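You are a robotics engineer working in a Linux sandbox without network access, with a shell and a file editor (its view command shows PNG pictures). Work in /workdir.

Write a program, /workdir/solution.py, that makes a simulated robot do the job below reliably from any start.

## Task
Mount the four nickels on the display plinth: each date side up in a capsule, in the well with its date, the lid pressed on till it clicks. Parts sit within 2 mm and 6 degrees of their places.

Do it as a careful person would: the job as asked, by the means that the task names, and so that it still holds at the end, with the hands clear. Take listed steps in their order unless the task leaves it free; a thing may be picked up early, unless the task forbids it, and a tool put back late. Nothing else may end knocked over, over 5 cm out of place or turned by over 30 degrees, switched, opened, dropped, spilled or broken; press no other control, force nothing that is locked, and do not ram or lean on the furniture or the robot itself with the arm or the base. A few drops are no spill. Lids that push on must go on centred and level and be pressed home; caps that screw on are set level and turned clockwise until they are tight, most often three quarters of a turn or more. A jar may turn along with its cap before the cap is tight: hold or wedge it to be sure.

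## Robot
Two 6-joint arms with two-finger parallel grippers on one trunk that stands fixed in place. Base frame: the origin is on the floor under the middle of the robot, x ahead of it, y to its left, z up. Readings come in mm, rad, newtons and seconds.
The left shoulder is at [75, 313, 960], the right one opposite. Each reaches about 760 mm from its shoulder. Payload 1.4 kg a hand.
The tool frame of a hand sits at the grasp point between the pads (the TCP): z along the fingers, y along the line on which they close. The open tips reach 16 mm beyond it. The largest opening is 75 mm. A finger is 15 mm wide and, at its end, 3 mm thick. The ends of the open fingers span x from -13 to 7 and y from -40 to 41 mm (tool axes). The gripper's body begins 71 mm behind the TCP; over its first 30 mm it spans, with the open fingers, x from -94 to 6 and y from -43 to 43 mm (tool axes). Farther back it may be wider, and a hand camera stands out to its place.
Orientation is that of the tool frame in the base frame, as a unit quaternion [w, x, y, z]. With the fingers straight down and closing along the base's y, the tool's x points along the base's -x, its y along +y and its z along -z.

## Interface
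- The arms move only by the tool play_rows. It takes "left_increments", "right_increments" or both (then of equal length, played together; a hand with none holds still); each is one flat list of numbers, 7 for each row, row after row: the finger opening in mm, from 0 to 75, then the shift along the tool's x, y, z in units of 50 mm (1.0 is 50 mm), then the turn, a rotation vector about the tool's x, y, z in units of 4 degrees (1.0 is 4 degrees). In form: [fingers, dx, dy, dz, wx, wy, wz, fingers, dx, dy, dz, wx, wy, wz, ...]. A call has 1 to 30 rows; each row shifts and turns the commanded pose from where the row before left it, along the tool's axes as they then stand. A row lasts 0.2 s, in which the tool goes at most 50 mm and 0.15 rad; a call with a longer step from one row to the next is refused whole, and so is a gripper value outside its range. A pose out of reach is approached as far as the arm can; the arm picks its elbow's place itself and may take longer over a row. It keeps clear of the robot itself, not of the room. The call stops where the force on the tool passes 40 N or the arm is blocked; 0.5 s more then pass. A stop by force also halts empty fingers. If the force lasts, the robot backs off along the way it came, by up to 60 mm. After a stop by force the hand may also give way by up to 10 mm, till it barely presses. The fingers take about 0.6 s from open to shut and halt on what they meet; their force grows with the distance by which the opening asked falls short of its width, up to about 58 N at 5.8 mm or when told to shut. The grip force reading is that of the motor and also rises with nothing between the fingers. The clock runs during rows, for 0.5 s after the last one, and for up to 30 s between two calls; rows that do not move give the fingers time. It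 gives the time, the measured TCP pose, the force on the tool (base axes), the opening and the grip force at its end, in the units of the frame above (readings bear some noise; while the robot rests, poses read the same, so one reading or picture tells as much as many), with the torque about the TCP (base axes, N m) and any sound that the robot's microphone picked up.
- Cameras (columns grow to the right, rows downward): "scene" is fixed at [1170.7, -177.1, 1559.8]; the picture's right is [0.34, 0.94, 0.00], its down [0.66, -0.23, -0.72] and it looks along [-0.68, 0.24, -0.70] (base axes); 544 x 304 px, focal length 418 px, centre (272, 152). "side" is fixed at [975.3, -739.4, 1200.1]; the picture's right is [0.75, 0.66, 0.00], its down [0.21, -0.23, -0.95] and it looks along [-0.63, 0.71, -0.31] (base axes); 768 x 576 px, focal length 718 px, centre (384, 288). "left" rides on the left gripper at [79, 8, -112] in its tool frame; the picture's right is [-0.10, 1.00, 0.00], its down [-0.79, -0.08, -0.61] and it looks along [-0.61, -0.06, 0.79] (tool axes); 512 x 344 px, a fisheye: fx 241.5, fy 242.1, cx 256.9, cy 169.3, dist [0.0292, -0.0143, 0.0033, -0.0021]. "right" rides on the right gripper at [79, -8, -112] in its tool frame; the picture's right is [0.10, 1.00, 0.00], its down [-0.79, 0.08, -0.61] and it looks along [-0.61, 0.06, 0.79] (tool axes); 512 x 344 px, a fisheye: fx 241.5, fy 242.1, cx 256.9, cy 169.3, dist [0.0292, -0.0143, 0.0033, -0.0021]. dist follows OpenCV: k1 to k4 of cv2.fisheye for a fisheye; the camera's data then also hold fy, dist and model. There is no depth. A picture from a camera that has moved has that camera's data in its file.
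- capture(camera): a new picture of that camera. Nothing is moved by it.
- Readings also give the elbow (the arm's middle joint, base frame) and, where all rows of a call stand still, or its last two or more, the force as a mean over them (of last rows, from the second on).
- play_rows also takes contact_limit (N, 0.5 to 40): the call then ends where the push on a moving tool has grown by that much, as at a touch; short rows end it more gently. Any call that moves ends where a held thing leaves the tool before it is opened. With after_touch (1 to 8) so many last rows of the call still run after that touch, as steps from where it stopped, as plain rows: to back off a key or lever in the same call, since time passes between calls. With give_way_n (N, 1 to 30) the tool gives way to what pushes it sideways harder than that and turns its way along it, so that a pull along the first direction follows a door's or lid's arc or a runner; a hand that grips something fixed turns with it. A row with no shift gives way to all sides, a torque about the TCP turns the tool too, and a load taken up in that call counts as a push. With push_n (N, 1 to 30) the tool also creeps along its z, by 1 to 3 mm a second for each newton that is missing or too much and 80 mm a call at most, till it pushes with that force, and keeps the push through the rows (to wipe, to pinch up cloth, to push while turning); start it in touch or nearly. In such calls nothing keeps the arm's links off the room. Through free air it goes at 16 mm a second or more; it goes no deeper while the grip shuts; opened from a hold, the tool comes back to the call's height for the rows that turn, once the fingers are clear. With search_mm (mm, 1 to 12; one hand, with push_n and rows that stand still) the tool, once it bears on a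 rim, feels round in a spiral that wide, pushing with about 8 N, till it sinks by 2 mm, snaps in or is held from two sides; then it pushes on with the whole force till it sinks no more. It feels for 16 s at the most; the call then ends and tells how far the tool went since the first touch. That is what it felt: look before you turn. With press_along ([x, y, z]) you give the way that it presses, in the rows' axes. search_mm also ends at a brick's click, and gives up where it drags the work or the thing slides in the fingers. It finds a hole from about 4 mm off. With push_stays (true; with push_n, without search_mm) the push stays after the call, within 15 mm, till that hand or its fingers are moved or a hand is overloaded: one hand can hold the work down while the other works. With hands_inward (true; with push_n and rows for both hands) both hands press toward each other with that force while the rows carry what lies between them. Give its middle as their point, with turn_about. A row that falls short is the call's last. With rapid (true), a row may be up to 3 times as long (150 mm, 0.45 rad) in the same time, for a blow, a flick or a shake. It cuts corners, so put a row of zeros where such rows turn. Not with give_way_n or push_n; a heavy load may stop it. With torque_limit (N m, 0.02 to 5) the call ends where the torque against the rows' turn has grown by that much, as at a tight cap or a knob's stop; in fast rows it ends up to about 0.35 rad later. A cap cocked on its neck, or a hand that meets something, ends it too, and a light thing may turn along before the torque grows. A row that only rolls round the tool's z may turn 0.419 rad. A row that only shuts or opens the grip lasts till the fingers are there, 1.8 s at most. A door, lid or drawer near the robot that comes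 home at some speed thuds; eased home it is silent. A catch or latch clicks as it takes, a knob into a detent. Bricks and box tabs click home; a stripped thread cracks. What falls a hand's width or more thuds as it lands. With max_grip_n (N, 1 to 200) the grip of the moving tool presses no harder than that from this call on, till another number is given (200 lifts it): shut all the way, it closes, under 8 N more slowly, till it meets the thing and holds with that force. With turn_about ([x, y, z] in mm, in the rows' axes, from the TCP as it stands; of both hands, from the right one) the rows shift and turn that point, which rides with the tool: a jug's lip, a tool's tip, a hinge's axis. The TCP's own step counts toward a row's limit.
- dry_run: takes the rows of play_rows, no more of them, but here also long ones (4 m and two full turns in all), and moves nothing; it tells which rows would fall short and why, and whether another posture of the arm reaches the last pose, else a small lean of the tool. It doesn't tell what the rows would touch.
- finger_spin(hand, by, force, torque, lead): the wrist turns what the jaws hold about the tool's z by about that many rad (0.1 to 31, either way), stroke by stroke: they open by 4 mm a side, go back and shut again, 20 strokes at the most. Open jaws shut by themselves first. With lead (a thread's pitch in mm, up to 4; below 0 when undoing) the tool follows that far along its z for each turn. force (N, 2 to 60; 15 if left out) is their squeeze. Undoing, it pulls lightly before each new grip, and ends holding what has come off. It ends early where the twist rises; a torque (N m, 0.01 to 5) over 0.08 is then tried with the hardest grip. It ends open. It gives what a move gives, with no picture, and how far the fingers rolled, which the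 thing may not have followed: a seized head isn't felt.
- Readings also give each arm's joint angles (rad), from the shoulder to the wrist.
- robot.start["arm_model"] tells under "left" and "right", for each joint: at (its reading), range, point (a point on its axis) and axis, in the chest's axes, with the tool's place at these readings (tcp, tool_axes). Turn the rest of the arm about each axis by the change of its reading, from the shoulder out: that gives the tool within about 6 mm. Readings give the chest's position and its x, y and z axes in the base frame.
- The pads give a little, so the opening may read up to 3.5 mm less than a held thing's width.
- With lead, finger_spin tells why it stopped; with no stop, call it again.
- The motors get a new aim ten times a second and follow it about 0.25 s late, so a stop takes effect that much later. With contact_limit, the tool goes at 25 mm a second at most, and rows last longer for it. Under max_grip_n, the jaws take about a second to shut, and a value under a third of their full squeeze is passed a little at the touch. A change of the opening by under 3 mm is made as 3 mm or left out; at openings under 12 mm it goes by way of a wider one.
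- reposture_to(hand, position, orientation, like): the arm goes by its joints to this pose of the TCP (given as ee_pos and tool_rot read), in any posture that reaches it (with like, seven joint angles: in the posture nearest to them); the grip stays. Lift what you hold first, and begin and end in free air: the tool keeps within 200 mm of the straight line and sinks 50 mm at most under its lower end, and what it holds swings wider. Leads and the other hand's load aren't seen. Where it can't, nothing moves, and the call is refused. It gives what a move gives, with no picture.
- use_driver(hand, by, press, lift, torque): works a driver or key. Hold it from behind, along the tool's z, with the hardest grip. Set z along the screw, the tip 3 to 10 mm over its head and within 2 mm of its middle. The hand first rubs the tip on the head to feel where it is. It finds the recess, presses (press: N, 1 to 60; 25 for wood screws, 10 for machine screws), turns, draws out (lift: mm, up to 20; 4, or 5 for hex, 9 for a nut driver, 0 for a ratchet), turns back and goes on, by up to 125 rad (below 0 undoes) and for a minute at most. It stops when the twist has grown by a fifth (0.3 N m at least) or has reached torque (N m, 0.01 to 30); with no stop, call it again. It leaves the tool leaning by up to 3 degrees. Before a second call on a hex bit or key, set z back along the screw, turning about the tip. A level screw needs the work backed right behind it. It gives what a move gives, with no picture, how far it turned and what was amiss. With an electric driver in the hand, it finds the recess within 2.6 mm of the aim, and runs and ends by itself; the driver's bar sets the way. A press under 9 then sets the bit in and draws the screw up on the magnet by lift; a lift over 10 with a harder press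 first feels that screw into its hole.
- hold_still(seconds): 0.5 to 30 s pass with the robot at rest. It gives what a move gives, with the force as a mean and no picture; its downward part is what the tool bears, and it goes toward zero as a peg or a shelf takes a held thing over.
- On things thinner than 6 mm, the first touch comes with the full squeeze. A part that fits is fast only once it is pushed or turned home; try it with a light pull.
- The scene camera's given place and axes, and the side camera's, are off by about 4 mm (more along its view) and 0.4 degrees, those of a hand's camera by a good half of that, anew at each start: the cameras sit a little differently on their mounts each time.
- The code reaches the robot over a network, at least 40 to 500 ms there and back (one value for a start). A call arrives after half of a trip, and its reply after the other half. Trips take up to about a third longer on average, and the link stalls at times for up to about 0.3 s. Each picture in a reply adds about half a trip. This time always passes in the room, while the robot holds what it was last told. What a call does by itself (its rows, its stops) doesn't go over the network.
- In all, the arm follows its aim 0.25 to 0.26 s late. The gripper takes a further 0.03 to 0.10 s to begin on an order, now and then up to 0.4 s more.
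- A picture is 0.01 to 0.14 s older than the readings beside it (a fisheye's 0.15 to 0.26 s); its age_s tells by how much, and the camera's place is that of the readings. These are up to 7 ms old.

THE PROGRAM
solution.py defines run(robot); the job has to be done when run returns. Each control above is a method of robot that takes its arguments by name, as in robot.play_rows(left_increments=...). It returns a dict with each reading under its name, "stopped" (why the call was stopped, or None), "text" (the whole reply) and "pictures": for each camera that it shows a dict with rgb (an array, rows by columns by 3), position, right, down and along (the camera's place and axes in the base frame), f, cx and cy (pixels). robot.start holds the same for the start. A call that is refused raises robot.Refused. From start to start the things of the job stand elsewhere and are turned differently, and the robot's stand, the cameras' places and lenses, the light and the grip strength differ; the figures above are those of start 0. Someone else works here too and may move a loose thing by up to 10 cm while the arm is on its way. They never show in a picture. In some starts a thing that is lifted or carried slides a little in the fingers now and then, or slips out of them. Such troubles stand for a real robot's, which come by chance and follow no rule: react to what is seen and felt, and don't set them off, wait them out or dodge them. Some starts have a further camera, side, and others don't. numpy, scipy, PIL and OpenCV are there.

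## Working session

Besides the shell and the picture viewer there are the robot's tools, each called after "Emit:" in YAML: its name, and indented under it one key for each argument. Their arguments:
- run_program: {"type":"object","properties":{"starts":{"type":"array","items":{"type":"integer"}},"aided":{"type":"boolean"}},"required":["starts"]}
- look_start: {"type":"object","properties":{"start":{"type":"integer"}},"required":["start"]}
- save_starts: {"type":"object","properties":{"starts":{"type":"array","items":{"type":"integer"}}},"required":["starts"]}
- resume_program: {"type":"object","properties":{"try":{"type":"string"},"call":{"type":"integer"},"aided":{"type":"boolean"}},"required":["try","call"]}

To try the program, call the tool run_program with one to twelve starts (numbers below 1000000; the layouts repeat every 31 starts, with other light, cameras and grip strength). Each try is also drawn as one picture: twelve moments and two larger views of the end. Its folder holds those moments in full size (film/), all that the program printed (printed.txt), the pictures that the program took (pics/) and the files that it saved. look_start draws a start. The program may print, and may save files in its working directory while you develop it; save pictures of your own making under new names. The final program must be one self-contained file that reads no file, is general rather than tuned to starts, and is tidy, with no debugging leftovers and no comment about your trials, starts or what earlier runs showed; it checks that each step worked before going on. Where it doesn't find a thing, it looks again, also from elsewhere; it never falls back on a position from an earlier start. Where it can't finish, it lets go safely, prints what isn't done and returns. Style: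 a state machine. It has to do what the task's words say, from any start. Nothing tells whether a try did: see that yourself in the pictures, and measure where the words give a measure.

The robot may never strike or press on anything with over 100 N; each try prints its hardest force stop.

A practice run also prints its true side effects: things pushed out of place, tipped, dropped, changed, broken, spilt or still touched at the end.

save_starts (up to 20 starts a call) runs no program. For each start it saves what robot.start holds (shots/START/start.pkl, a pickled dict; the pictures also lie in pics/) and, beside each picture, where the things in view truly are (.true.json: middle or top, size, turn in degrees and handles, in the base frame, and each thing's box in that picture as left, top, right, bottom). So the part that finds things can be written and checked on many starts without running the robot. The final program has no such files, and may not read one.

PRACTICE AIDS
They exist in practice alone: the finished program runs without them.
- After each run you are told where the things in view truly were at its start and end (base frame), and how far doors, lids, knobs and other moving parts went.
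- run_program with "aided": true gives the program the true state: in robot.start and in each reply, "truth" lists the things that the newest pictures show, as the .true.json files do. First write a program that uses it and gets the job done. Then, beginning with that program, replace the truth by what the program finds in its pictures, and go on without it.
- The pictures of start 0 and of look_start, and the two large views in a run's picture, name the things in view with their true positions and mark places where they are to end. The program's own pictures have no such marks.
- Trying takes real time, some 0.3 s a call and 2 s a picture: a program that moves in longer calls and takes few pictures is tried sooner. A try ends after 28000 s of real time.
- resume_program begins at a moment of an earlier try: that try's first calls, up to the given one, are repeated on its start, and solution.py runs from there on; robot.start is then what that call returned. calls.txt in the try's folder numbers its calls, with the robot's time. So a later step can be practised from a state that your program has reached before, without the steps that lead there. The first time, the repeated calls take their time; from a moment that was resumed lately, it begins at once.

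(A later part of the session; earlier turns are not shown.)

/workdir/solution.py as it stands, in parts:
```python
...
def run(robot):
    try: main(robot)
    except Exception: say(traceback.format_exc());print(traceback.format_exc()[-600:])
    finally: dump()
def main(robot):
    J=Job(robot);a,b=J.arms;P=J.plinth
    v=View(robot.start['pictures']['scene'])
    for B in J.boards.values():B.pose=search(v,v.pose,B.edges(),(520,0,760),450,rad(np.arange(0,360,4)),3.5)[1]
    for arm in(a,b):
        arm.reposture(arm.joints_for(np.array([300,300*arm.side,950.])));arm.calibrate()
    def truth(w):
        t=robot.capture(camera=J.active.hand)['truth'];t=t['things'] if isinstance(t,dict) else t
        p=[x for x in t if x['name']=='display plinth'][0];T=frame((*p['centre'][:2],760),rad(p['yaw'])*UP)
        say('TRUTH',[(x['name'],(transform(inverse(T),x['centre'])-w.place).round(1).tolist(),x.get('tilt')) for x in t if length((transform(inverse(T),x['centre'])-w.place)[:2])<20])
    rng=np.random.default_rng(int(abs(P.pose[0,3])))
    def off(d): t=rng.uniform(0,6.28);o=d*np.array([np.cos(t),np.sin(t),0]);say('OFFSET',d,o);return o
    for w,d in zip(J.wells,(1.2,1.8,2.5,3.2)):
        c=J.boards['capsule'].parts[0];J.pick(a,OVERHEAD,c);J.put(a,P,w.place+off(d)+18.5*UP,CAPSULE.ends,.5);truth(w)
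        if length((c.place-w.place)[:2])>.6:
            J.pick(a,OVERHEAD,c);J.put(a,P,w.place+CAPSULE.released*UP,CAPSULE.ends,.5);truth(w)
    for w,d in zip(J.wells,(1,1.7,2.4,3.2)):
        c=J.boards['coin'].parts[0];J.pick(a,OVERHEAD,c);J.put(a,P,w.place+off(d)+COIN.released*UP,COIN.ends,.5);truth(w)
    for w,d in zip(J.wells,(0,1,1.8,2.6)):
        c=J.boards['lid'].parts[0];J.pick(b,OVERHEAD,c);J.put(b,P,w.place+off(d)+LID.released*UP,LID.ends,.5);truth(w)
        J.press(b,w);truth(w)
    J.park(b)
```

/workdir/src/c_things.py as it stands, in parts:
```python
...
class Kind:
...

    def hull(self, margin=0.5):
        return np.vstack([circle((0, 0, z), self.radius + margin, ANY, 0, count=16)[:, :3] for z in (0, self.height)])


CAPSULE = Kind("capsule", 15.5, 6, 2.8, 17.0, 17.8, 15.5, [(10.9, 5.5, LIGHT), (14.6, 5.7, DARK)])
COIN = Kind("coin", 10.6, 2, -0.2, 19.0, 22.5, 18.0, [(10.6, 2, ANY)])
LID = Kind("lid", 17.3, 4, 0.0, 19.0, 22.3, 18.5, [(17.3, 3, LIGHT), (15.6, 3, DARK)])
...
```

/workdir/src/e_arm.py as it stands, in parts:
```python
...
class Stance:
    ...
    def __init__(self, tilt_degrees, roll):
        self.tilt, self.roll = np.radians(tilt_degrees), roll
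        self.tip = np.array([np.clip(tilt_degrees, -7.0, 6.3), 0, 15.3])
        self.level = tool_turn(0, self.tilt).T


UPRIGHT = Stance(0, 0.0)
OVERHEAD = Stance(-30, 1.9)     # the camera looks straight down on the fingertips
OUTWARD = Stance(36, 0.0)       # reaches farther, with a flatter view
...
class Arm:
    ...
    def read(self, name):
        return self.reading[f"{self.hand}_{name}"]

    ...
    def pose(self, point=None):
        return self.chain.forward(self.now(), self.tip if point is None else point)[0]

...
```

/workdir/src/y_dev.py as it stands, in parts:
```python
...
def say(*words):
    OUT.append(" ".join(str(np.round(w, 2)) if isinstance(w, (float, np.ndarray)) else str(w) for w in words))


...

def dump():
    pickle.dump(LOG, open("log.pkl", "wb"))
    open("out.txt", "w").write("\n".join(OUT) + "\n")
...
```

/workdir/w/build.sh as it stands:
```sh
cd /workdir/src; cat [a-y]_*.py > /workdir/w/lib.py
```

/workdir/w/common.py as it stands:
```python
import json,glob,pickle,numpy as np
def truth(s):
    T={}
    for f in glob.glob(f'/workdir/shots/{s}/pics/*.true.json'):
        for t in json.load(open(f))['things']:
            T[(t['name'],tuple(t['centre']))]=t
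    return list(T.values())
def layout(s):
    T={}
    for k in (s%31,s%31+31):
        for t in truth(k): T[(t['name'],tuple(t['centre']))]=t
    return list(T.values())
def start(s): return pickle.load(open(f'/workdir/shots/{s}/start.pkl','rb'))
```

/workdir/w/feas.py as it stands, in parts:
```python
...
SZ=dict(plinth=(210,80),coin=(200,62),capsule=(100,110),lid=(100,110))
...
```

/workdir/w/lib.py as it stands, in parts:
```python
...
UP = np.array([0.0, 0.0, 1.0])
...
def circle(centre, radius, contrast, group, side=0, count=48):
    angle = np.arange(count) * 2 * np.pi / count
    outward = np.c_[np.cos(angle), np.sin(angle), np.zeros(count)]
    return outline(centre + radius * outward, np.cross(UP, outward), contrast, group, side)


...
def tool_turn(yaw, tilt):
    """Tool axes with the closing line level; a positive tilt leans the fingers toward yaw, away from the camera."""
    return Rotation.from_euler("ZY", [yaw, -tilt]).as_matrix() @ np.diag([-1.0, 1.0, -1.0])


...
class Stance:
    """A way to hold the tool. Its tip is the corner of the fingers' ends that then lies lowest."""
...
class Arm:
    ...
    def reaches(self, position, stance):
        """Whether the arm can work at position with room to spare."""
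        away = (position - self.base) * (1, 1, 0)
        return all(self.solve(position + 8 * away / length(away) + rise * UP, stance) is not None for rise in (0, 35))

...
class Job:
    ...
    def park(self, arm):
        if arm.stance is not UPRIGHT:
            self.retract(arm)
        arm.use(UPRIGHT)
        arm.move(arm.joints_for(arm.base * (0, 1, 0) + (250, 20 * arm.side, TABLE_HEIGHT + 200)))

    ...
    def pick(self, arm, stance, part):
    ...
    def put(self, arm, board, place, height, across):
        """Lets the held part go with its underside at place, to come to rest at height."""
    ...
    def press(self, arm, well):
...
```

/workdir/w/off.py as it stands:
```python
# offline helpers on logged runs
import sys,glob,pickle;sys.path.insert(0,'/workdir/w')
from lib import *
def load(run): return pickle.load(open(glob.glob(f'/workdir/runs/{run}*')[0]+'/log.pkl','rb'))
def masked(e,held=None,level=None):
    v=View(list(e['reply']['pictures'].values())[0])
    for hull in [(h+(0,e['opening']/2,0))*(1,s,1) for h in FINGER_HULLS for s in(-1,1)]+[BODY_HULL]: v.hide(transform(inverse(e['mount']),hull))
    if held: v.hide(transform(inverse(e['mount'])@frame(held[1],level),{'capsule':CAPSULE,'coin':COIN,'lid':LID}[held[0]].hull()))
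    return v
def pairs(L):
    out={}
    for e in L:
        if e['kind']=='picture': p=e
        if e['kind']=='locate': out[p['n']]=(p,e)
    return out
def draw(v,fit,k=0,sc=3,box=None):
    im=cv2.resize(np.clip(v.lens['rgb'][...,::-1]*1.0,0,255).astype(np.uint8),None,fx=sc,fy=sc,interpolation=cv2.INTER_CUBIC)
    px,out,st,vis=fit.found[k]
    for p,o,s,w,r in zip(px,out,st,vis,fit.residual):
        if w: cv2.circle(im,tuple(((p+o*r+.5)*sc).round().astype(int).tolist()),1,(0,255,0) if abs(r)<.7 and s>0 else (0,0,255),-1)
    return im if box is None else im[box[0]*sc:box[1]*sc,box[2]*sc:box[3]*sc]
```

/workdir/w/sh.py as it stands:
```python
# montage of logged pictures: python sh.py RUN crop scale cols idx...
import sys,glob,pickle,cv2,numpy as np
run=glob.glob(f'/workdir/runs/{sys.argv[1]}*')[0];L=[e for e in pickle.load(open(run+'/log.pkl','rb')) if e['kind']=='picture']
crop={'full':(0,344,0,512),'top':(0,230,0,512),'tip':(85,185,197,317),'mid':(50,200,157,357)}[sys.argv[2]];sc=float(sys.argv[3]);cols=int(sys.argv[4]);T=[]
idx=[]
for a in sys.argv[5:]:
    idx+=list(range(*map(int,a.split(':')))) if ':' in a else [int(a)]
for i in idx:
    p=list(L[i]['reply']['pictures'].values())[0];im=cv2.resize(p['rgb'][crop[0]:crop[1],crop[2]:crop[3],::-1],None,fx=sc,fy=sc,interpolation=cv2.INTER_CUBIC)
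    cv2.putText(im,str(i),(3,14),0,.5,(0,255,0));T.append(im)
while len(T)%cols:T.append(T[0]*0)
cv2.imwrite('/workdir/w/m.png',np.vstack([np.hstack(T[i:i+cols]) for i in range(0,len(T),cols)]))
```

View /workdir/w/m.png

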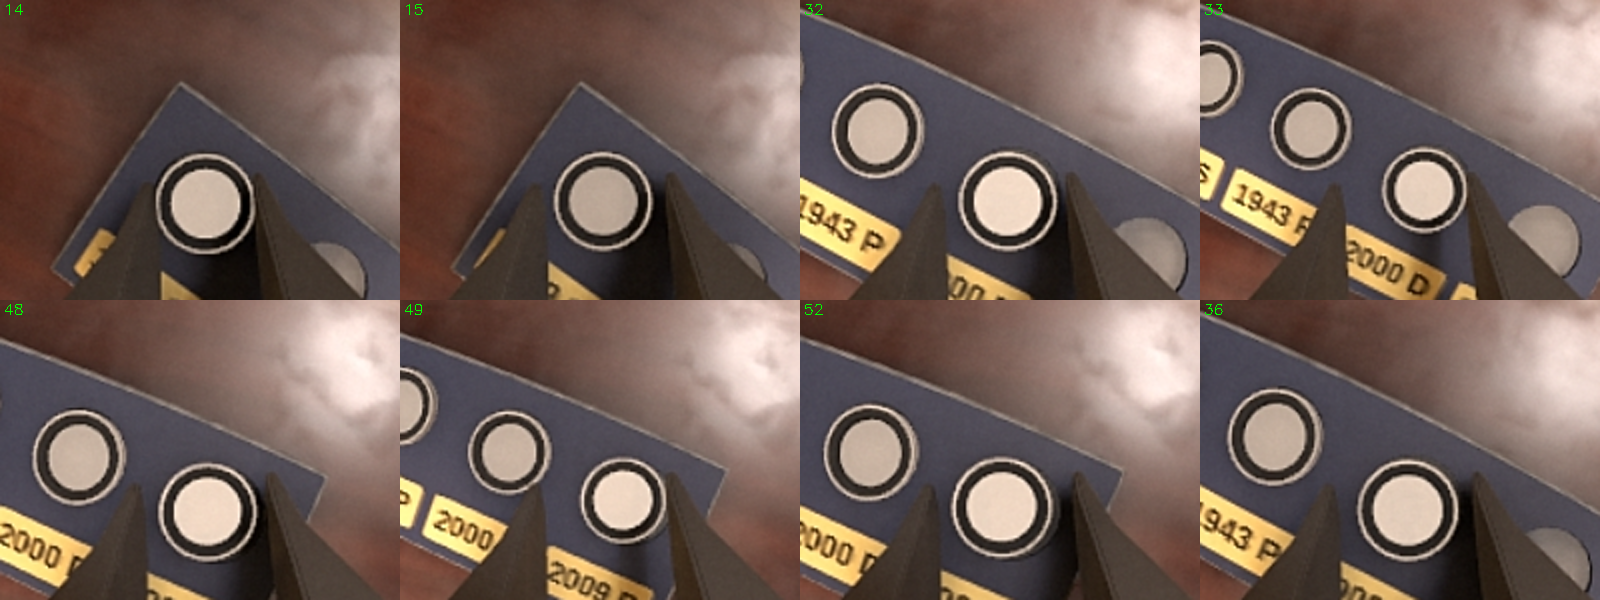

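```bash
cd /workdir; python - <<'E'
s=open('src/y_dev.py').read()
s=s.replace('''def dump():''','''class Counted:
    """The robot, with its calls counted for checkpoints."""
    def __init__(self, robot):
        self.robot, self.start, self.Refused, self.calls = robot, robot.start, robot.Refused, 0

    def __getattr__(self, name):
        if name.startswith("__"):
            raise AttributeError(name)
        def call(**k):
            self.calls += 1
            return getattr(self.robot, name)(**k)
        return call

    def __reduce__(self):
        return (int, (self.calls,))


def checkpoint(job):
    if isinstance(job.robot, Counted):
        say("CHECKPOINT", job.robot.calls)
        pickle.dump(job, open(f"job{job.robot.calls}.pkl", "wb"))


def restore(robot, path):
    job = pickle.load(open(path, "rb"))
    robot.calls = job.robot
    for holder in [job] + job.arms:
        holder.robot = robot
    return job


def dump():''')
open('src/y_dev.py','w').write(s)
s=open('src/c_things.py').read()
s=s.replace('''    def hull(''','''    def __reduce__(self):  # DEV
        return self.name.upper()  # DEV

    def hull(''')
open('src/c_things.py','w').write(s)
s=open('src/e_arm.py').read()
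s=s.replace('''        self.level = tool_turn(0, self.tilt).T
''','''        self.level = tool_turn(0, self.tilt).T

    def __reduce__(self):  # DEV
        return [k for k, v in globals().items() if v is self][0]  # DEV
''')
open('src/e_arm.py','w').write(s)
s=open('solution.py').read()
s=s.replace("try: main(robot)","try: main(Counted(robot))")
a=s.index("    for w,d in zip(J.wells,(1.2")
s=s[:a]+'''    S=OVERHEAD if P.pose[0,3]<476 else OUTWARD
    for w in J.wells:
        c=J.boards['capsule'].parts[0];J.pick(a,S,c);J.put(a,P,w.place+17.5*UP,CAPSULE.ends,.6);truth(w)
    checkpoint(J)
    for w,d in zip(J.wells,(.6,1.2,1.8,2.5)):
        c=J.boards['coin'].parts[0];J.pick(a,S,c);J.put(a,P,w.place+off(d)+COIN.released*UP,COIN.ends,.5);truth(w)
    checkpoint(J)
    for w,d in zip(J.wells,(0,1,1.6,2.3)):
        c=J.boards['lid'].parts[0];J.pick(b,S,c);J.put(b,P,w.place+off(d)+LID.released*UP,LID.ends,.5);truth(w)
        checkpoint(J)
        J.press(b,w);truth(w)
    J.park(b)
'''
open('solution.py','w').write(s)
E
sh w/build.sh
cat > w/o.sh <<'E'
# compact view of a run's log
f=$(ls -d /workdir/runs/$1*)/out.txt
awk '/^  picture/{printf "[%s]",$2;next} /^  (play|reposture)/{ if (P=="" && $0 !~ /op [0-9.]+ [0-9.]+ +[a-zA-Z]/) next; sub(/lag.*\] F/,"F")} /^  locate/{ if (L=="") {printf "%s/%s ",$3,$4; next}} /^MISS/{m=$0;n++;next} /^  (sight|held)/{ if (L=="") sub(/\[.*\] ->/,"->")} {if(n){printf "(%d)%s ",n,m;n=0}; gsub(/  +/," "); print}' P=$P L=$L $f | cut -c1-230
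E
```

```text
(no output)
```

Emit:
run_program:
  starts: [22,1]
  aided: true

```text
start 22: the program ran to its end; ended at 332 s after 158 calls; force stops 0; side effects: none; picture: runs/016_start22/film.png
truly, at the start (base frame, mm): display plinth middle [464.0, 5.0, 769.0], turned -101.0 degrees; coin capsule middle [381.0, 225.0, 780.0], turned -77.0 degrees; old nickel middle [325.0, 48.0, 780.0], turned -125.0 degrees; coin capsule middle [394.0, 170.0, 780.0], turned -77.0 degrees; dark war nickel middle [317.0, -52.0, 780.0], turned -100.0 degrees; coin capsule middle [440.0, 238.0, 780.0], turned -77.0 degrees; shiny nickel middle [329.0, 98.0, 780.0], turned -75.0 degrees; coin capsule middle [452.0, 184.0, 780.0], turned -77.0 degrees; modern nickel middle [321.0, -2.0, 780.0], turned -50.0 degrees; capsule lid middle [427.0, -179.0, 781.0], turned -88.0 degrees; capsule lid middle [429.0, -235.0, 781.0], turned -88.0 degrees; capsule lid middle [487.0, -178.0, 781.0], turned -88.0 degrees; capsule lid middle [489.0, -234.0, 781.0], turned -88.0 degrees; find board middle [311.0, 24.0, 769.0], turned -95.0 degrees; capsule board middle [417.0, 204.0, 768.0], turned -77.0 degrees; lid board middle [458.0, -206.0, 771.0], turned -88.0 degrees
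truly, at the end (base frame, mm): display plinth middle [464.0, 5.0, 769.0], turned -101.0 degrees; coin capsule middle [489.0, 77.0, 778.0], turned -84.0 degrees; old nickel middle [324.0, 51.0, 780.0], turned -125.0 degrees; coin capsule middle [471.0, -21.0, 778.0], turned -85.0 degrees; dark war nickel middle [317.0, -52.0, 780.0], turned -100.0 degrees; coin capsule middle [480.0, 28.0, 778.0], turned -96.0 degrees; shiny nickel middle [329.0, 106.0, 777.0], turned -65.0 degrees; coin capsule middle [462.0, -70.0, 778.0], turned -97.0 degrees; modern nickel middle [321.0, -2.0, 780.0], turned -50.0 degrees; capsule lid middle [427.0, -179.0, 781.0], turned -88.0 degrees; capsule lid middle [429.0, -235.0, 781.0], turned -88.0 degrees; capsule lid middle [487.0, -178.0, 781.0], turned -88.0 degrees; capsule lid middle [489.0, -234.0, 781.0], turned -88.0 degrees; find board middle [311.0, 24.0, 769.0], turned -95.0 degrees; capsule board middle [417.0, 204.0, 768.0], turned -77.0 degrees; lid board middle [458.0, -206.0, 771.0], turned -88.0 degrees
truly, parts that move: coin case lid turns from 0 (shut) to 105 (open) degrees: -0 at the start, -0 to -0 on the way, -0 at the end; scale power button slides from 0 (shut) to 2 (open) mm: -0 at the start, -0 to -0 on the way, -0 at the end
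Traceback (most recent call last):
  File "solution.py", line 6, in run
    try: main(Counted(robot))
         ~~~~^^^^^^^^^^^^^^^^
  File "solution.py", line 26, in main
    c=J.boards['coin'].parts[0];J.pick(a,S,c);J.put(a,P,w.place+off(d)+COIN.released*UP,COIN.ends,.5);truth(w)
                                ~~~~~~^^^^^^^
  File "/workdir/w/lib.py", line 671, in pick
    raise Trouble(f"the {kind.name} is not gripped")
lib.Trouble: the coin is not gripped

start 1: the program ran to its end; ended at 21 s after 17 calls; force stops 0; side effects: none; picture: runs/016_start1/film.png
truly, at the start (base frame, mm): display plinth middle [489.0, -5.0, 769.0], turned -90.0 degrees; coin capsule middle [351.0, 230.0, 780.0], turned -107.0 degrees; old nickel middle [334.0, 20.0, 780.0], turned -104.0 degrees; coin capsule middle [334.0, 176.0, 780.0], turned -107.0 degrees; dark war nickel middle [362.0, -76.0, 780.0], turned -79.0 degrees; coin capsule middle [408.0, 212.0, 780.0], turned -107.0 degrees; shiny nickel middle [321.0, 68.0, 780.0], turned -54.0 degrees; coin capsule middle [391.0, 158.0, 780.0], turned -107.0 degrees; modern nickel middle [348.0, -28.0, 780.0], turned -29.0 degrees; capsule lid middle [359.0, -171.0, 781.0], turned -101.0 degrees; capsule lid middle [348.0, -226.0, 781.0], turned -101.0 degrees; capsule lid middle [418.0, -182.0, 781.0], turned -101.0 degrees; capsule lid middle [407.0, -237.0, 781.0], turned -101.0 degrees; lid board middle [383.0, -204.0, 771.0], turned -101.0 degrees; find board middle [330.0, -7.0, 769.0], turned -74.0 degrees; capsule board middle [371.0, 194.0, 768.0], turned -107.0 degrees
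truly, at the end (base frame, mm): display plinth middle [489.0, -5.0, 769.0], turned -90.0 degrees; coin capsule middle [351.0, 230.0, 780.0], turned -107.0 degrees; old nickel middle [334.0, 20.0, 780.0], turned -104.0 degrees; coin capsule middle [334.0, 176.0, 780.0], turned -107.0 degrees; dark war nickel middle [362.0, -76.0, 780.0], turned -79.0 degrees; coin capsule middle [408.0, 212.0, 780.0], turned -107.0 degrees; shiny nickel middle [321.0, 68.0, 780.0], turned -54.0 degrees; coin capsule middle [391.0, 158.0, 780.0], turned -107.0 degrees; modern nickel middle [348.0, -28.0, 780.0], turned -29.0 degrees; capsule lid middle [359.0, -171.0, 781.0], turned -101.0 degrees; capsule lid middle [348.0, -226.0, 781.0], turned -101.0 degrees; capsule lid middle [418.0, -182.0, 781.0], turned -101.0 degrees; capsule lid middle [407.0, -237.0, 781.0], turned -101.0 degrees; capsule board middle [371.0, 194.0, 768.0], turned -107.0 degrees; find board middle [330.0, -7.0, 769.0], turned -74.0 degrees; lid board middle [383.0, -204.0, 771.0], turned -101.0 degrees
truly, parts that move: coin case lid turns from 0 (shut) to 105 (open) degrees: -0 at the start, -0 to -0 on the way, -0 at the end
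~~~~^^^^^^^^^^^^^^^^
  File "solution.py", line 23, in main
    c=J.boards['capsule'].parts[0];J.pick(a,S,c);J.put(a,P,w.place+17.5*UP,CAPSULE.ends,.6);truth(w)
                                   ~~~~~~^^^^^^^
  File "/workdir/w/lib.py", line 665, in pick
    sight(arm, part, self.visit(arm, board, part.place))
                     ~~~~~~~~~~^^^^^^^^^^^^^^^^^^^^^^^^
  File "/workdir/w/lib.py", line 636, in visit
    view = self.look(arm, board, 110)
  File "/workdir/w/lib.py", line 628, in look
    raise Trouble(f"the {board.name} board is not seen")
lib.Trouble: the capsule board is not seen
```

```bash
cd /workdir; sh w/o.sh 016_start22 | grep -v "held capsule\|sight capsule.*17. \]\|PICK capsule" | head -120
```

```text
[0][1][2] calibrate 0.57 [-0.19 1.29 0.57] -0.19
[3][4][5] calibrate 0.88 [ 3.07 -1.1 -2.53] -0.09
HELD [ 0.22 0. -1.99]
PUT capsule left plinth [-75. 12. 17.5]
[11]212/1.0 [12]194/0.99 (5)MISS [ 0.62  0.22 -0.86]  sight capsule 94 0.98 -> [-74.43 12.21 15.5 ]
[13]210/1.0  sight capsule 91 1.0 -> [-74.52 12.17 15.5 ]
TRUTH [('coin capsule', [0.5, -1.0, 18.0], 0)]
HELD [-0.04 0. -3.2 ]
PUT capsule left plinth [-25. 12. 17.5]
[19]202/1.0 [20]207/1.0 [21]194/1.0 (8)MISS [-0.35 -0.4  -0.38]  sight capsule 94 0.98 -> [-25.38 11.7 15.5 ]
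[22]200/1.0  sight capsule 90 1.0 -> [-25.46 11.64 15.5 ]
TRUTH [('coin capsule', [-0.6, -0.7, 18.0], 0)]
HELD [-0.03 0. -2.86]
PUT capsule left plinth [25. 12. 17.5]
[28]210/1.0 [29]213/1.0 [30]210/0.99 [31]207/1.0 (11)MISS [-0.49 -0.45 -1.07]  sight capsule 96 1.0 -> [24.43 11.61 15.5 ]
[32]213/1.0  sight capsule 96 1.0 -> [24.39 11.62 15.5 ]
TRUTH [('coin capsule', [-0.8, -0.2, 18.0], 0)]
HELD [ 0.4 0. -3.13]
PUT capsule left plinth [75. 12. 17.5]
[38]216/0.98 [39]217/0.98 (5)MISS [-0.49 -0.09 -0.51]  sight capsule 96 1.0 -> [74.61 11.87 15.5 ]
[40]224/0.99  sight capsule 90 1.0 -> [74.41 11.82 15.5 ]
TRUTH [('coin capsule', [-1.0, 0.3, 18.0], 0)]
CHECKPOINT 119
PICK coin left coin [-75. 12. 19.]
[41]198/0.91  sight coin 29 0.6 -> [-74.8 11.42 19. ]
[42]206/0.96 (2)MISS [-0.39 -0.82 -2.5 ]  sight coin 30 0.62 -> [-74.96 11.66 19. ]
[43]193/0.9 (2)MISS [ 0.26 -0.34  0.14]  sight coin 38 0.79 -> [-74.93 11.51 19. ]
HELD [-0.19 0. 0.12]
 play l 260.0 tip [329.63 96.51 794.59] F [0.3, 1.6, 0.0] op 0.0 36.4 stopped in row 3 (left hand): the held thing left the tool; the commanded pose is now the measured one stopped in row 3 (left hand): the held thing left the too
OFFSET 0.6 [0.6 0.07 0. ]
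PUT coin left plinth [-74.4 12.07 22.5 ]
[44]109/1.0  held coin 2 0.11 -> [-74.31 11.57 19. ]
[45]100/0.99 (5)MISS [-0.41 -0.23 -3.36]  held coin 19 0.9 -> [-75.67 11.54 19. ]
[46]105/0.98 [47]101/0.99 [48]105/0.99 [49]129/0.99 (11)MISS [ 0.72  0.17 -0.53]  sight coin 48 1.0 -> [-75.44 11.99 18. ]
[50]131/1.0  sight coin 48 1.0 -> [-75.42 11.94 18. ]
TRUTH [('coin capsule', [-0.4, -1.2, 18.0], 0)]
PICK coin left coin [-25. 12. 19.]
[51]194/0.93  sight coin 30 0.62 -> [-25.05 11.97 19. ]
[52]195/0.94 (2)MISS [-0.16 -1.12  0.45]  sight coin 35 0.73 -> [-25.02 11.81 19. ]
[53]193/0.92 (3)MISS [0.91 0.85 0.29]  sight coin 38 0.79 -> [-25.04 11.8 19. ]
Traceback (most recent call last):
 File "solution.py", line 6, in run
 try: main(Counted(robot))
 ~~~~^^^^^^^^^^^^^^^^
 File "solution.py", line 26, in main
 c=J.boards['coin'].parts[0];J.pick(a,S,c);J.put(a,P,w.place+off(d)+COIN.released*UP,COIN.ends,.5);truth(w)
 ~~~~~~^^^^^^^
 File "/workdir/w/lib.py", line 671, in pick
 raise Trouble(f"the {kind.name} is not gripped")
lib.Trouble: the coin is not gripped
```

```bash
cd /workdir; grep -A14 "picture 43" runs/016_start22/out.txt | cut -c1-330 | grep "play"; tail -14 runs/016_start22/out.txt | grep play| cut -c1-200; python w/sh.py 016_start22 mid 2 4 41 42 43 44 51 52 53 50; cp w/m.png w/a.png;  python w/sh.py 016_start1 full 1.5 1 6; python -c "
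import cv2,numpy as np
a=cv2.imread('w/a.png');b=cv2.imread('w/m.png');c=np.zeros((b.shape[0],a.shape[1],3),np.uint8);c[:,:b.shape[1]]=b;cv2.imwrite('w/m.png',np.vstack([a,c]))"; L=1 sh w/o.sh 016_start1 | head
```

```text
  play l 258.4 tip [331.26  94.81 778.88] lag [-3.6 -7.2  0.4 -0.1  2.1 -2.2] F [-0.4, -1.5, -0.4] op 19.8 17.9 
  play l 260.0 tip [329.63  96.51 794.59] lag [ -1.  -74.8 -23.8  88.2   1.3  -2. ] F [0.3, 1.6, 0.0] op 0.0 36.4 stopped in row 3 (left hand): the held thing left the tool; the commanded pose is now the measured one stopped in row 3 (left hand): the held thing left the tool; the commanded pose is now the measured one
  play l 263.1 tip [484.97  73.37 795.76] lag [ -7.8 -34.5 -37.9  69.8   0.3  -2. ] F [-3.6, 4.3, 1.5] op 0.0 37.0 
  play l 267.4 tip [491.84  73.25 777.86] lag [ -2.5 -36.3 -11.5  48.5 -10.8  -0.3] F [0.2, -0.9, 1.0] op 0.0 36.5 
  play l 331.5 tip [326.3   44.47 779.23] lag [ -2.7 -75.4 -14.2  75.1   1.5  -1.8] F [0.2, 0.1, -0.6] op 0.0 23.7 
[0][1][2] calibrate 0.56 [ 2.87 -0.23 -4.15] -0.05
[3][4][5] calibrate 0.9 [-4.42 0.81 4.54] -0.17
PICK capsule left capsule [-28. -30. 17.]
[6] locate capsule 68 0.41 [0.43 4.21 4.8 ] [ 0.63 -0.86 0.85] [ 0.03 0. -0.1 -0.03]
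 locate capsule 128 0.42 [ 1.98 -2.25 -2.29] [ 1.38 -1.05 -1.37] [-0.01 0. 0.2 0.01]
Traceback (most recent call last):
 File "solution.py", line 6, in run
 try: main(Counted(robot))
 ~~~~^^^^^^^^^^^^^^^^
 File "solution.py", line 23, in main
```

View /workdir/w/m.png

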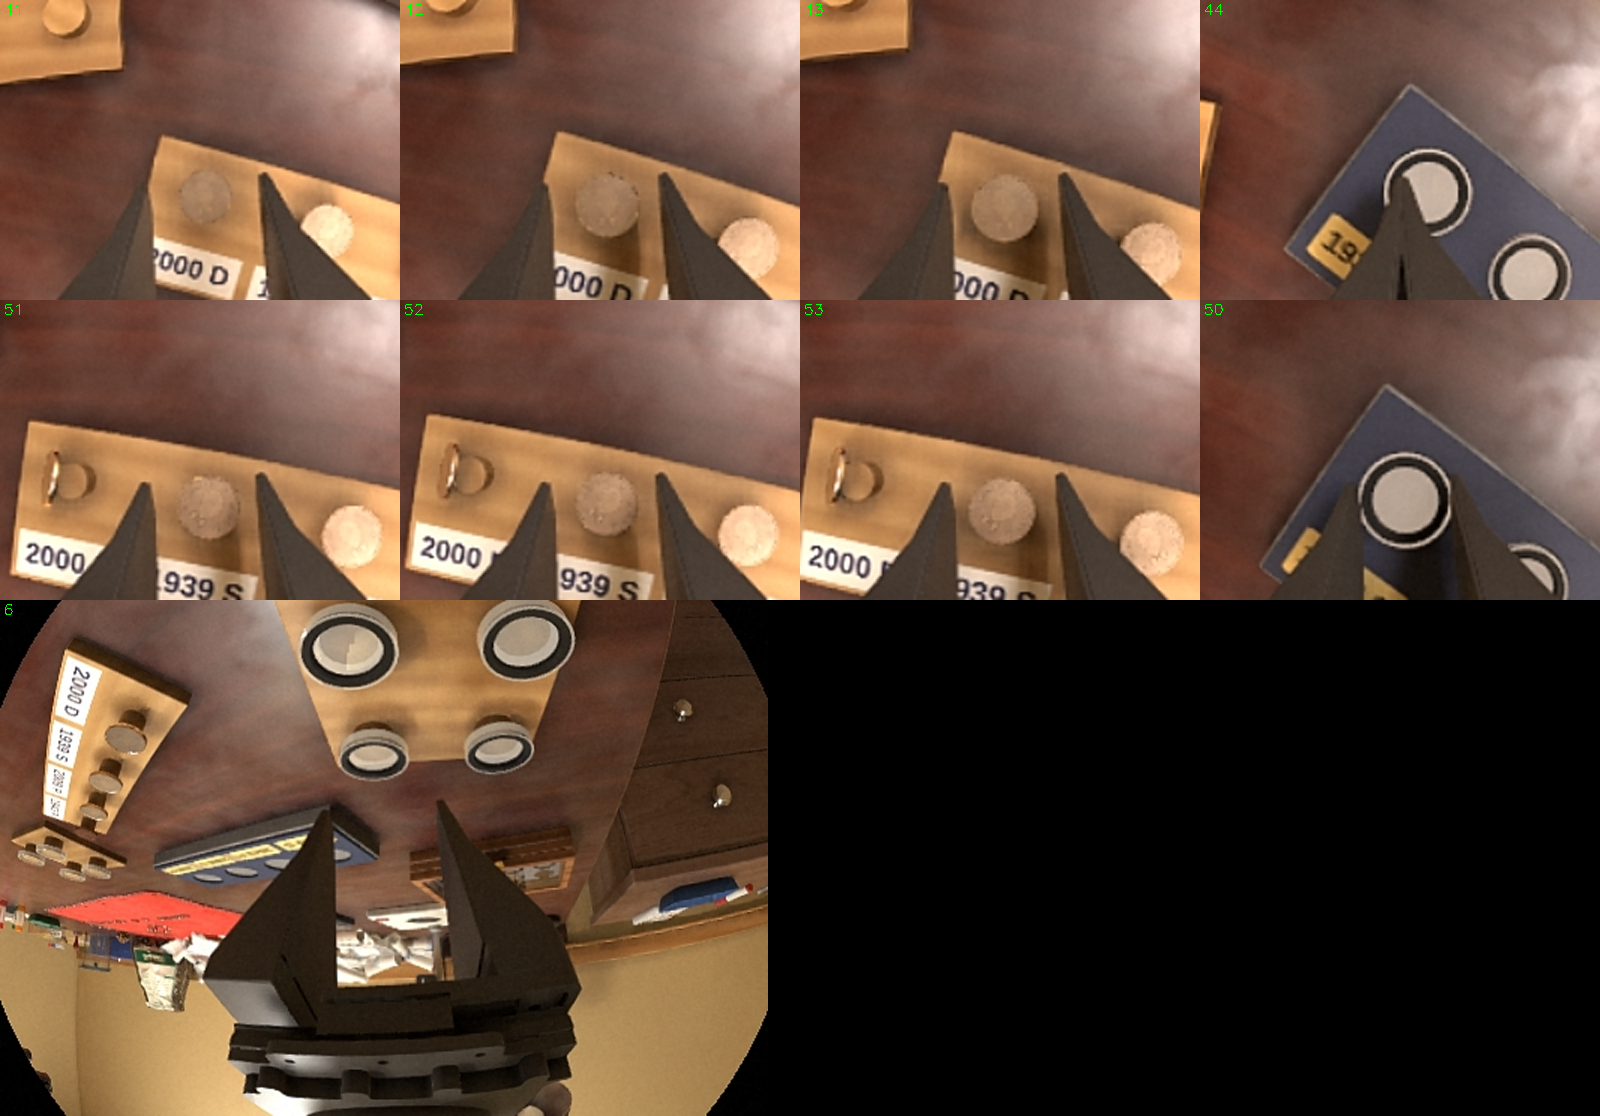

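```bash
cd /workdir/w; cat > t7.py <<'E'
from off import *
from common import start
J=Job(type('R',(),{'start':start(22)}));a=J.arms[0]
print(a.base,a.chain.points.round(),a.chain.limits.T)
def reach(st):
    for r in range(720,400,-5):
        if a.reaches(a.base*(1,1,0)+(r*.9,-r*.43589,780),st): return r
for roll in(0,.8,1.57,1.9,2.0):
    print(roll,[(t,reach(Stance(t,roll))) for t in(-55,-45,-37,-30,-15,0,15,25,30,36,42,48)])
lays=pickle.load(open('lays.pkl','rb'))
print(type(lays),list(lays.items())[0] if isinstance(lays,dict) else lays[0])
E
python t7.py; cat feas.py | head -50
```

```text
[ 60.06 299.79 919.  ] [[  60.  300.  919.]
 [  77.  289.  960.]
 [ 138.  253. 1214.]
 [ 353.  122. 1220.]
 [ 387.  102. 1146.]
 [ 354.  122. 1111.]] [[-2.58 -1.54  0.03 -1.54  0.03 -2.06]
 [ 3.02  2.06  3.05  1.54  3.11  2.06]]
0 [(-55, None), (-45, None), (-37, None), (-30, None), (-15, None), (0, 470), (15, 530), (25, 575), (30, 600), (36, 625), (42, 650), (48, 675)]
0.8 [(-55, None), (-45, None), (-37, None), (-30, 405), (-15, 440), (0, 480), (15, 525), (25, 555), (30, 570), (36, 590), (42, 605), (48, 620)]
1.57 [(-55, 550), (-45, 545), (-37, 540), (-30, 535), (-15, 520), (0, 515), (15, 510), (25, 510), (30, 515), (36, 515), (42, 520), (48, 525)]
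1.9 [(-55, 600), (-45, 595), (-37, 590), (-30, 580), (-15, 555), (0, 530), (15, 500), (25, 485), (30, 480), (36, 475), (42, 470), (48, 475)]
2.0 [(-55, 615), (-45, 610), (-37, 600), (-30, 590), (-15, 560), (0, 530), (15, 495), (25, 475), (30, 465), (36, 455), (42, 450), (48, 450)]
<class 'dict'> (0, {'plinth': (652.0, 91.0, np.float64(0.3665191429188092)), 'coin': (423.0, 111.0, np.float64(-1.5009831567151235)), 'capsule': (570.0, 318.0, np.float64(-1.6406094968746698)), 'lid': (448.0, -107.0, np.float64(-1.0122909661567112))})
import pickle,numpy as np
Ls=pickle.load(open('lays.pkl','rb'))
SZ=dict(plinth=(210,80),coin=(200,62),capsule=(100,110),lid=(100,110))
def pts(b,P): return (b[0]+1j*b[1])+np.exp(1j*b[2])*P
def rim(w,h): 
    t=np.linspace(-.5,.5,12);return np.r_[t*w+.5j*h,t*w-.5j*h,.5*w+1j*t*h,-.5*w+1j*t*h]
def gap(P,b,sz):
    q=(P-(b[0]+1j*b[1]))*np.exp(-1j*b[2]);d=np.hypot(np.maximum(abs(q.real)-sz[0]/2,0),np.maximum(abs(q.imag)-sz[1]/2,0));return d.min(-1)
W=np.array([-75,-25,25,75])+12j
for s,B in Ls.items():
    p=B['plinth'];dx,dy,da=np.meshgrid(np.arange(-200,21,10),np.arange(-200,201,10),np.radians(np.arange(-100,101,5)),indexing='ij');dx,dy,da=dx.ravel(),dy.ravel(),da.ravel()
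    b=((p[0]+dx)[:,None],(p[1]+dy)[:,None],(p[2]+da)[:,None])
    w=pts(b,W);r=np.minimum(abs(w-(60+300j)),abs(w-(60-300j))).max(1)
    R=pts(b,rim(210,80));g=np.min([gap(R,B[k],SZ[k]) for k in('coin','capsule','lid')],0)
    ok=(g>12)&(b[0][:,0]>B['coin'][0]+50);w0=pts(p,W);r0=np.minimum(abs(w0-(60+300j)),abs(w0-(60-300j)))
    o=f'{s:2} r0 {np.sort(r0).round()} min {r[ok].min():.0f} | small {r[ok&(np.hypot(dx,dy)<42)&(abs(da)<.42)].min():.0f}'
    for lim in(580,640):
        m=ok&(r<lim)
        if r0.max()<lim:o+=f' | {lim}: stay          '
        elif m.any():
            c=np.where(m,np.hypot(dx,dy)+100*abs(da),1e9);i=c.argmin();o+=f' | {lim}: {dx[i]:4} {dy[i]:4} {np.degrees(da[i]):4.0f}'
        else:o+=f' | {lim}: none          '
    c=pts(B['coin'],W);o+=f' coins {np.minimum(abs(c-(60+300j)),abs(c-(60-300j))).max():.0f} both {np.maximum(abs(c-(60+300j)),abs(c-(60-300j))).min():.0f}'
    print(o)
```

```bash
cd /workdir/w; python feas.py; cat > t8.py <<'E'
import pickle,cv2,numpy as np
Ls=pickle.load(open('lays.pkl','rb'));SZ=dict(plinth=(210,80),coin=(200,62),capsule=(100,110),lid=(100,110))
T=[]
for s,B in Ls.items():
    im=np.full((170,270,3),255,np.uint8);k=.3
    px=lambda z:(int(135-z.imag*k),int(170-(z.real-250)*k))
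    for b in(60+300j,60-300j):
        for r,c in((590,(0,170,0)),(660,(200,200,200))):cv2.circle(im,px(b),int(r*k),c,1)
    for n,(x,y,a) in B.items():
        w,h=SZ[n];P=x+1j*y+np.exp(1j*a)*np.array([w+1j*h,-w+1j*h,-w-1j*h,w-1j*h])/2
        cv2.polylines(im,[np.array([px(p) for p in P])],True,dict(plinth=(200,0,0),coin=(0,140,255),capsule=(0,0,0),lid=(160,0,160))[n],1,cv2.LINE_AA)
        if n=='plinth':
            for i,wx in enumerate((-75,-25,25,75)):cv2.circle(im,px(x+1j*y+np.exp(1j*a)*(wx+12j)),4,(200,0,0),-1 if i==0 else 1)
    cv2.putText(im,str(s),(3,14),0,.5,(0,0,255));im[0]=im[:,0]=0;T.append(im)
while len(T)%6:T.append(T[0]*0)
cv2.imwrite('m.png',np.vstack([np.hstack(T[i:i+6]) for i in range(0,len(T),6)]))
E
python t8.py
```

```text
 0 r0 [564. 601. 640. 680.] min 495 | small 617 | 580:  -70   20   25 | 640:  -40   10    0 coins 462 both 508
 1 r0 [493. 497. 517. 522.] min 457 | small 487 | 580: stay           | 640: stay           coins 397 both 422
 2 r0 [612. 651. 691. 732.] min 546 | small 677 | 580: -100  -20  -55 | 640:  -70  -10  -30 coins 491 both 516
 3 r0 [556. 585. 617. 651.] min 521 | small 593 | 580:  -40  -20  -25 | 640:  -10  -10    0 coins 486 both 507
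 4 r0 [524. 559. 596. 635.] min 468 | small 572 | 580:  -50  -30    0 | 640: stay           coins 439 both 458
 5 r0 [528. 566. 605. 646.] min 510 | small 593 | 580:  -60   60    0 | 640:  -10    0    0 coins 462 both 569
 6 r0 [563. 581. 602. 627.] min 493 | small 560 | 580:  -40  -10   -5 | 640: stay           coins 472 both 495
 7 r0 [470. 520. 570. 620.] min 457 | small 576 | 580:  -30   30  -10 | 640: stay           coins 429 both 472
 8 r0 [549. 589. 631. 673.] min 534 | small 641 | 580:  -30   10   55 | 640:  -10    0   25 coins 487 both 517
 9 r0 [550. 575. 603. 621.] min 485 | small 562 | 580:  -40   20    0 | 640: stay           coins 494 both 508
10 r0 [442. 489. 536. 584.] min 448 | small 547 | 580:  -10    0    0 | 640: stay           coins 387 both 418
11 r0 [616. 636. 650. 660.] min 581 | small 613 | 580: none           | 640:  -20   10    0 coins 510 both 532
12 r0 [594. 643. 689. 726.] min 527 | small 662 | 580:  -90  -40  -40 | 640:  -80  -40    0 coins 476 both 487
13 r0 [573. 603. 635. 670.] min 507 | small 625 | 580:  -40   10   40 | 640:  -10    0   20 coins 505 both 516
14 r0 [559. 601. 644. 688.] min 560 | small 639 | 580: -130  -40   10 | 640:  -30   50    5 coins 453 both 524
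15 r0 [549. 596. 644. 692.] min 519 | small 644 | 580: -110  -20  -35 | 640:  -60    0    0 coins 454 both 539
16 r0 [458. 467. 481. 499.] min 414 | small 445 | 580: stay           | 640: stay           coins 379 both 424
17 r0 [532. 539. 550. 566.] min 546 | small 546 | 580: stay           | 640: stay           coins 475 both 520
18 r0 [642. 654. 662. 671.] min 543 | small 629 | 580: -100   10    0 | 640:  -30   10    0 coins 487 both 506
19 r0 [484. 519. 556. 596.] min 455 | small 553 | 580:  -10    0  -10 | 640: stay           coins 439 both 446
20 r0 [544. 592. 638. 676.] min 515 | small 619 | 580:  -50   50   35 | 640:  -30   30    0 coins 454 both 474
21 r0 [547. 586. 626. 667.] min 531 | small 612 | 580:  -80   40    0 | 640:  -30    0    0 coins 425 both 430
22 r0 [462. 485. 496. 501.] min 426 | small 466 | 580: stay           | 640: stay           coins 396 both 399
23 r0 [568. 596. 626. 659.] min 540 | small 605 | 580:  -50    0   30 | 640:  -20    0    0 coins 470 both 523
24 r0 [493. 511. 532. 558.] min 477 | small 499 | 580: stay           | 640: stay           coins 434 both 485
25 r0 [455. 456. 463. 475.] min 428 | small 441 | 580: stay           | 640: stay           coins 394 both 453
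26 r0 [473. 516. 560. 604.] min 462 | small 570 | 580:  -10    0  -20 | 640: stay           coins 418 both 426
27 r0 [524. 541. 561. 586.] min 553 | small 553 | 580:    0    0  -10 | 640: stay           coins 477 both 521
28 r0 [647. 669. 673. 687.] min 539 | small 642 | 580: -100 -130    0 | 640:  -50   10    0 coins 548 both 549
29 r0 [510. 547. 549. 556.] min 526 | small 526 | 580: stay           | 640: stay           coins 460 both 473
30 r0 [583. 633. 683. 733.] min 565 | small 682 | 580: -140  -80    0 | 640:  -80  -60    0 coins 526 both 530
```

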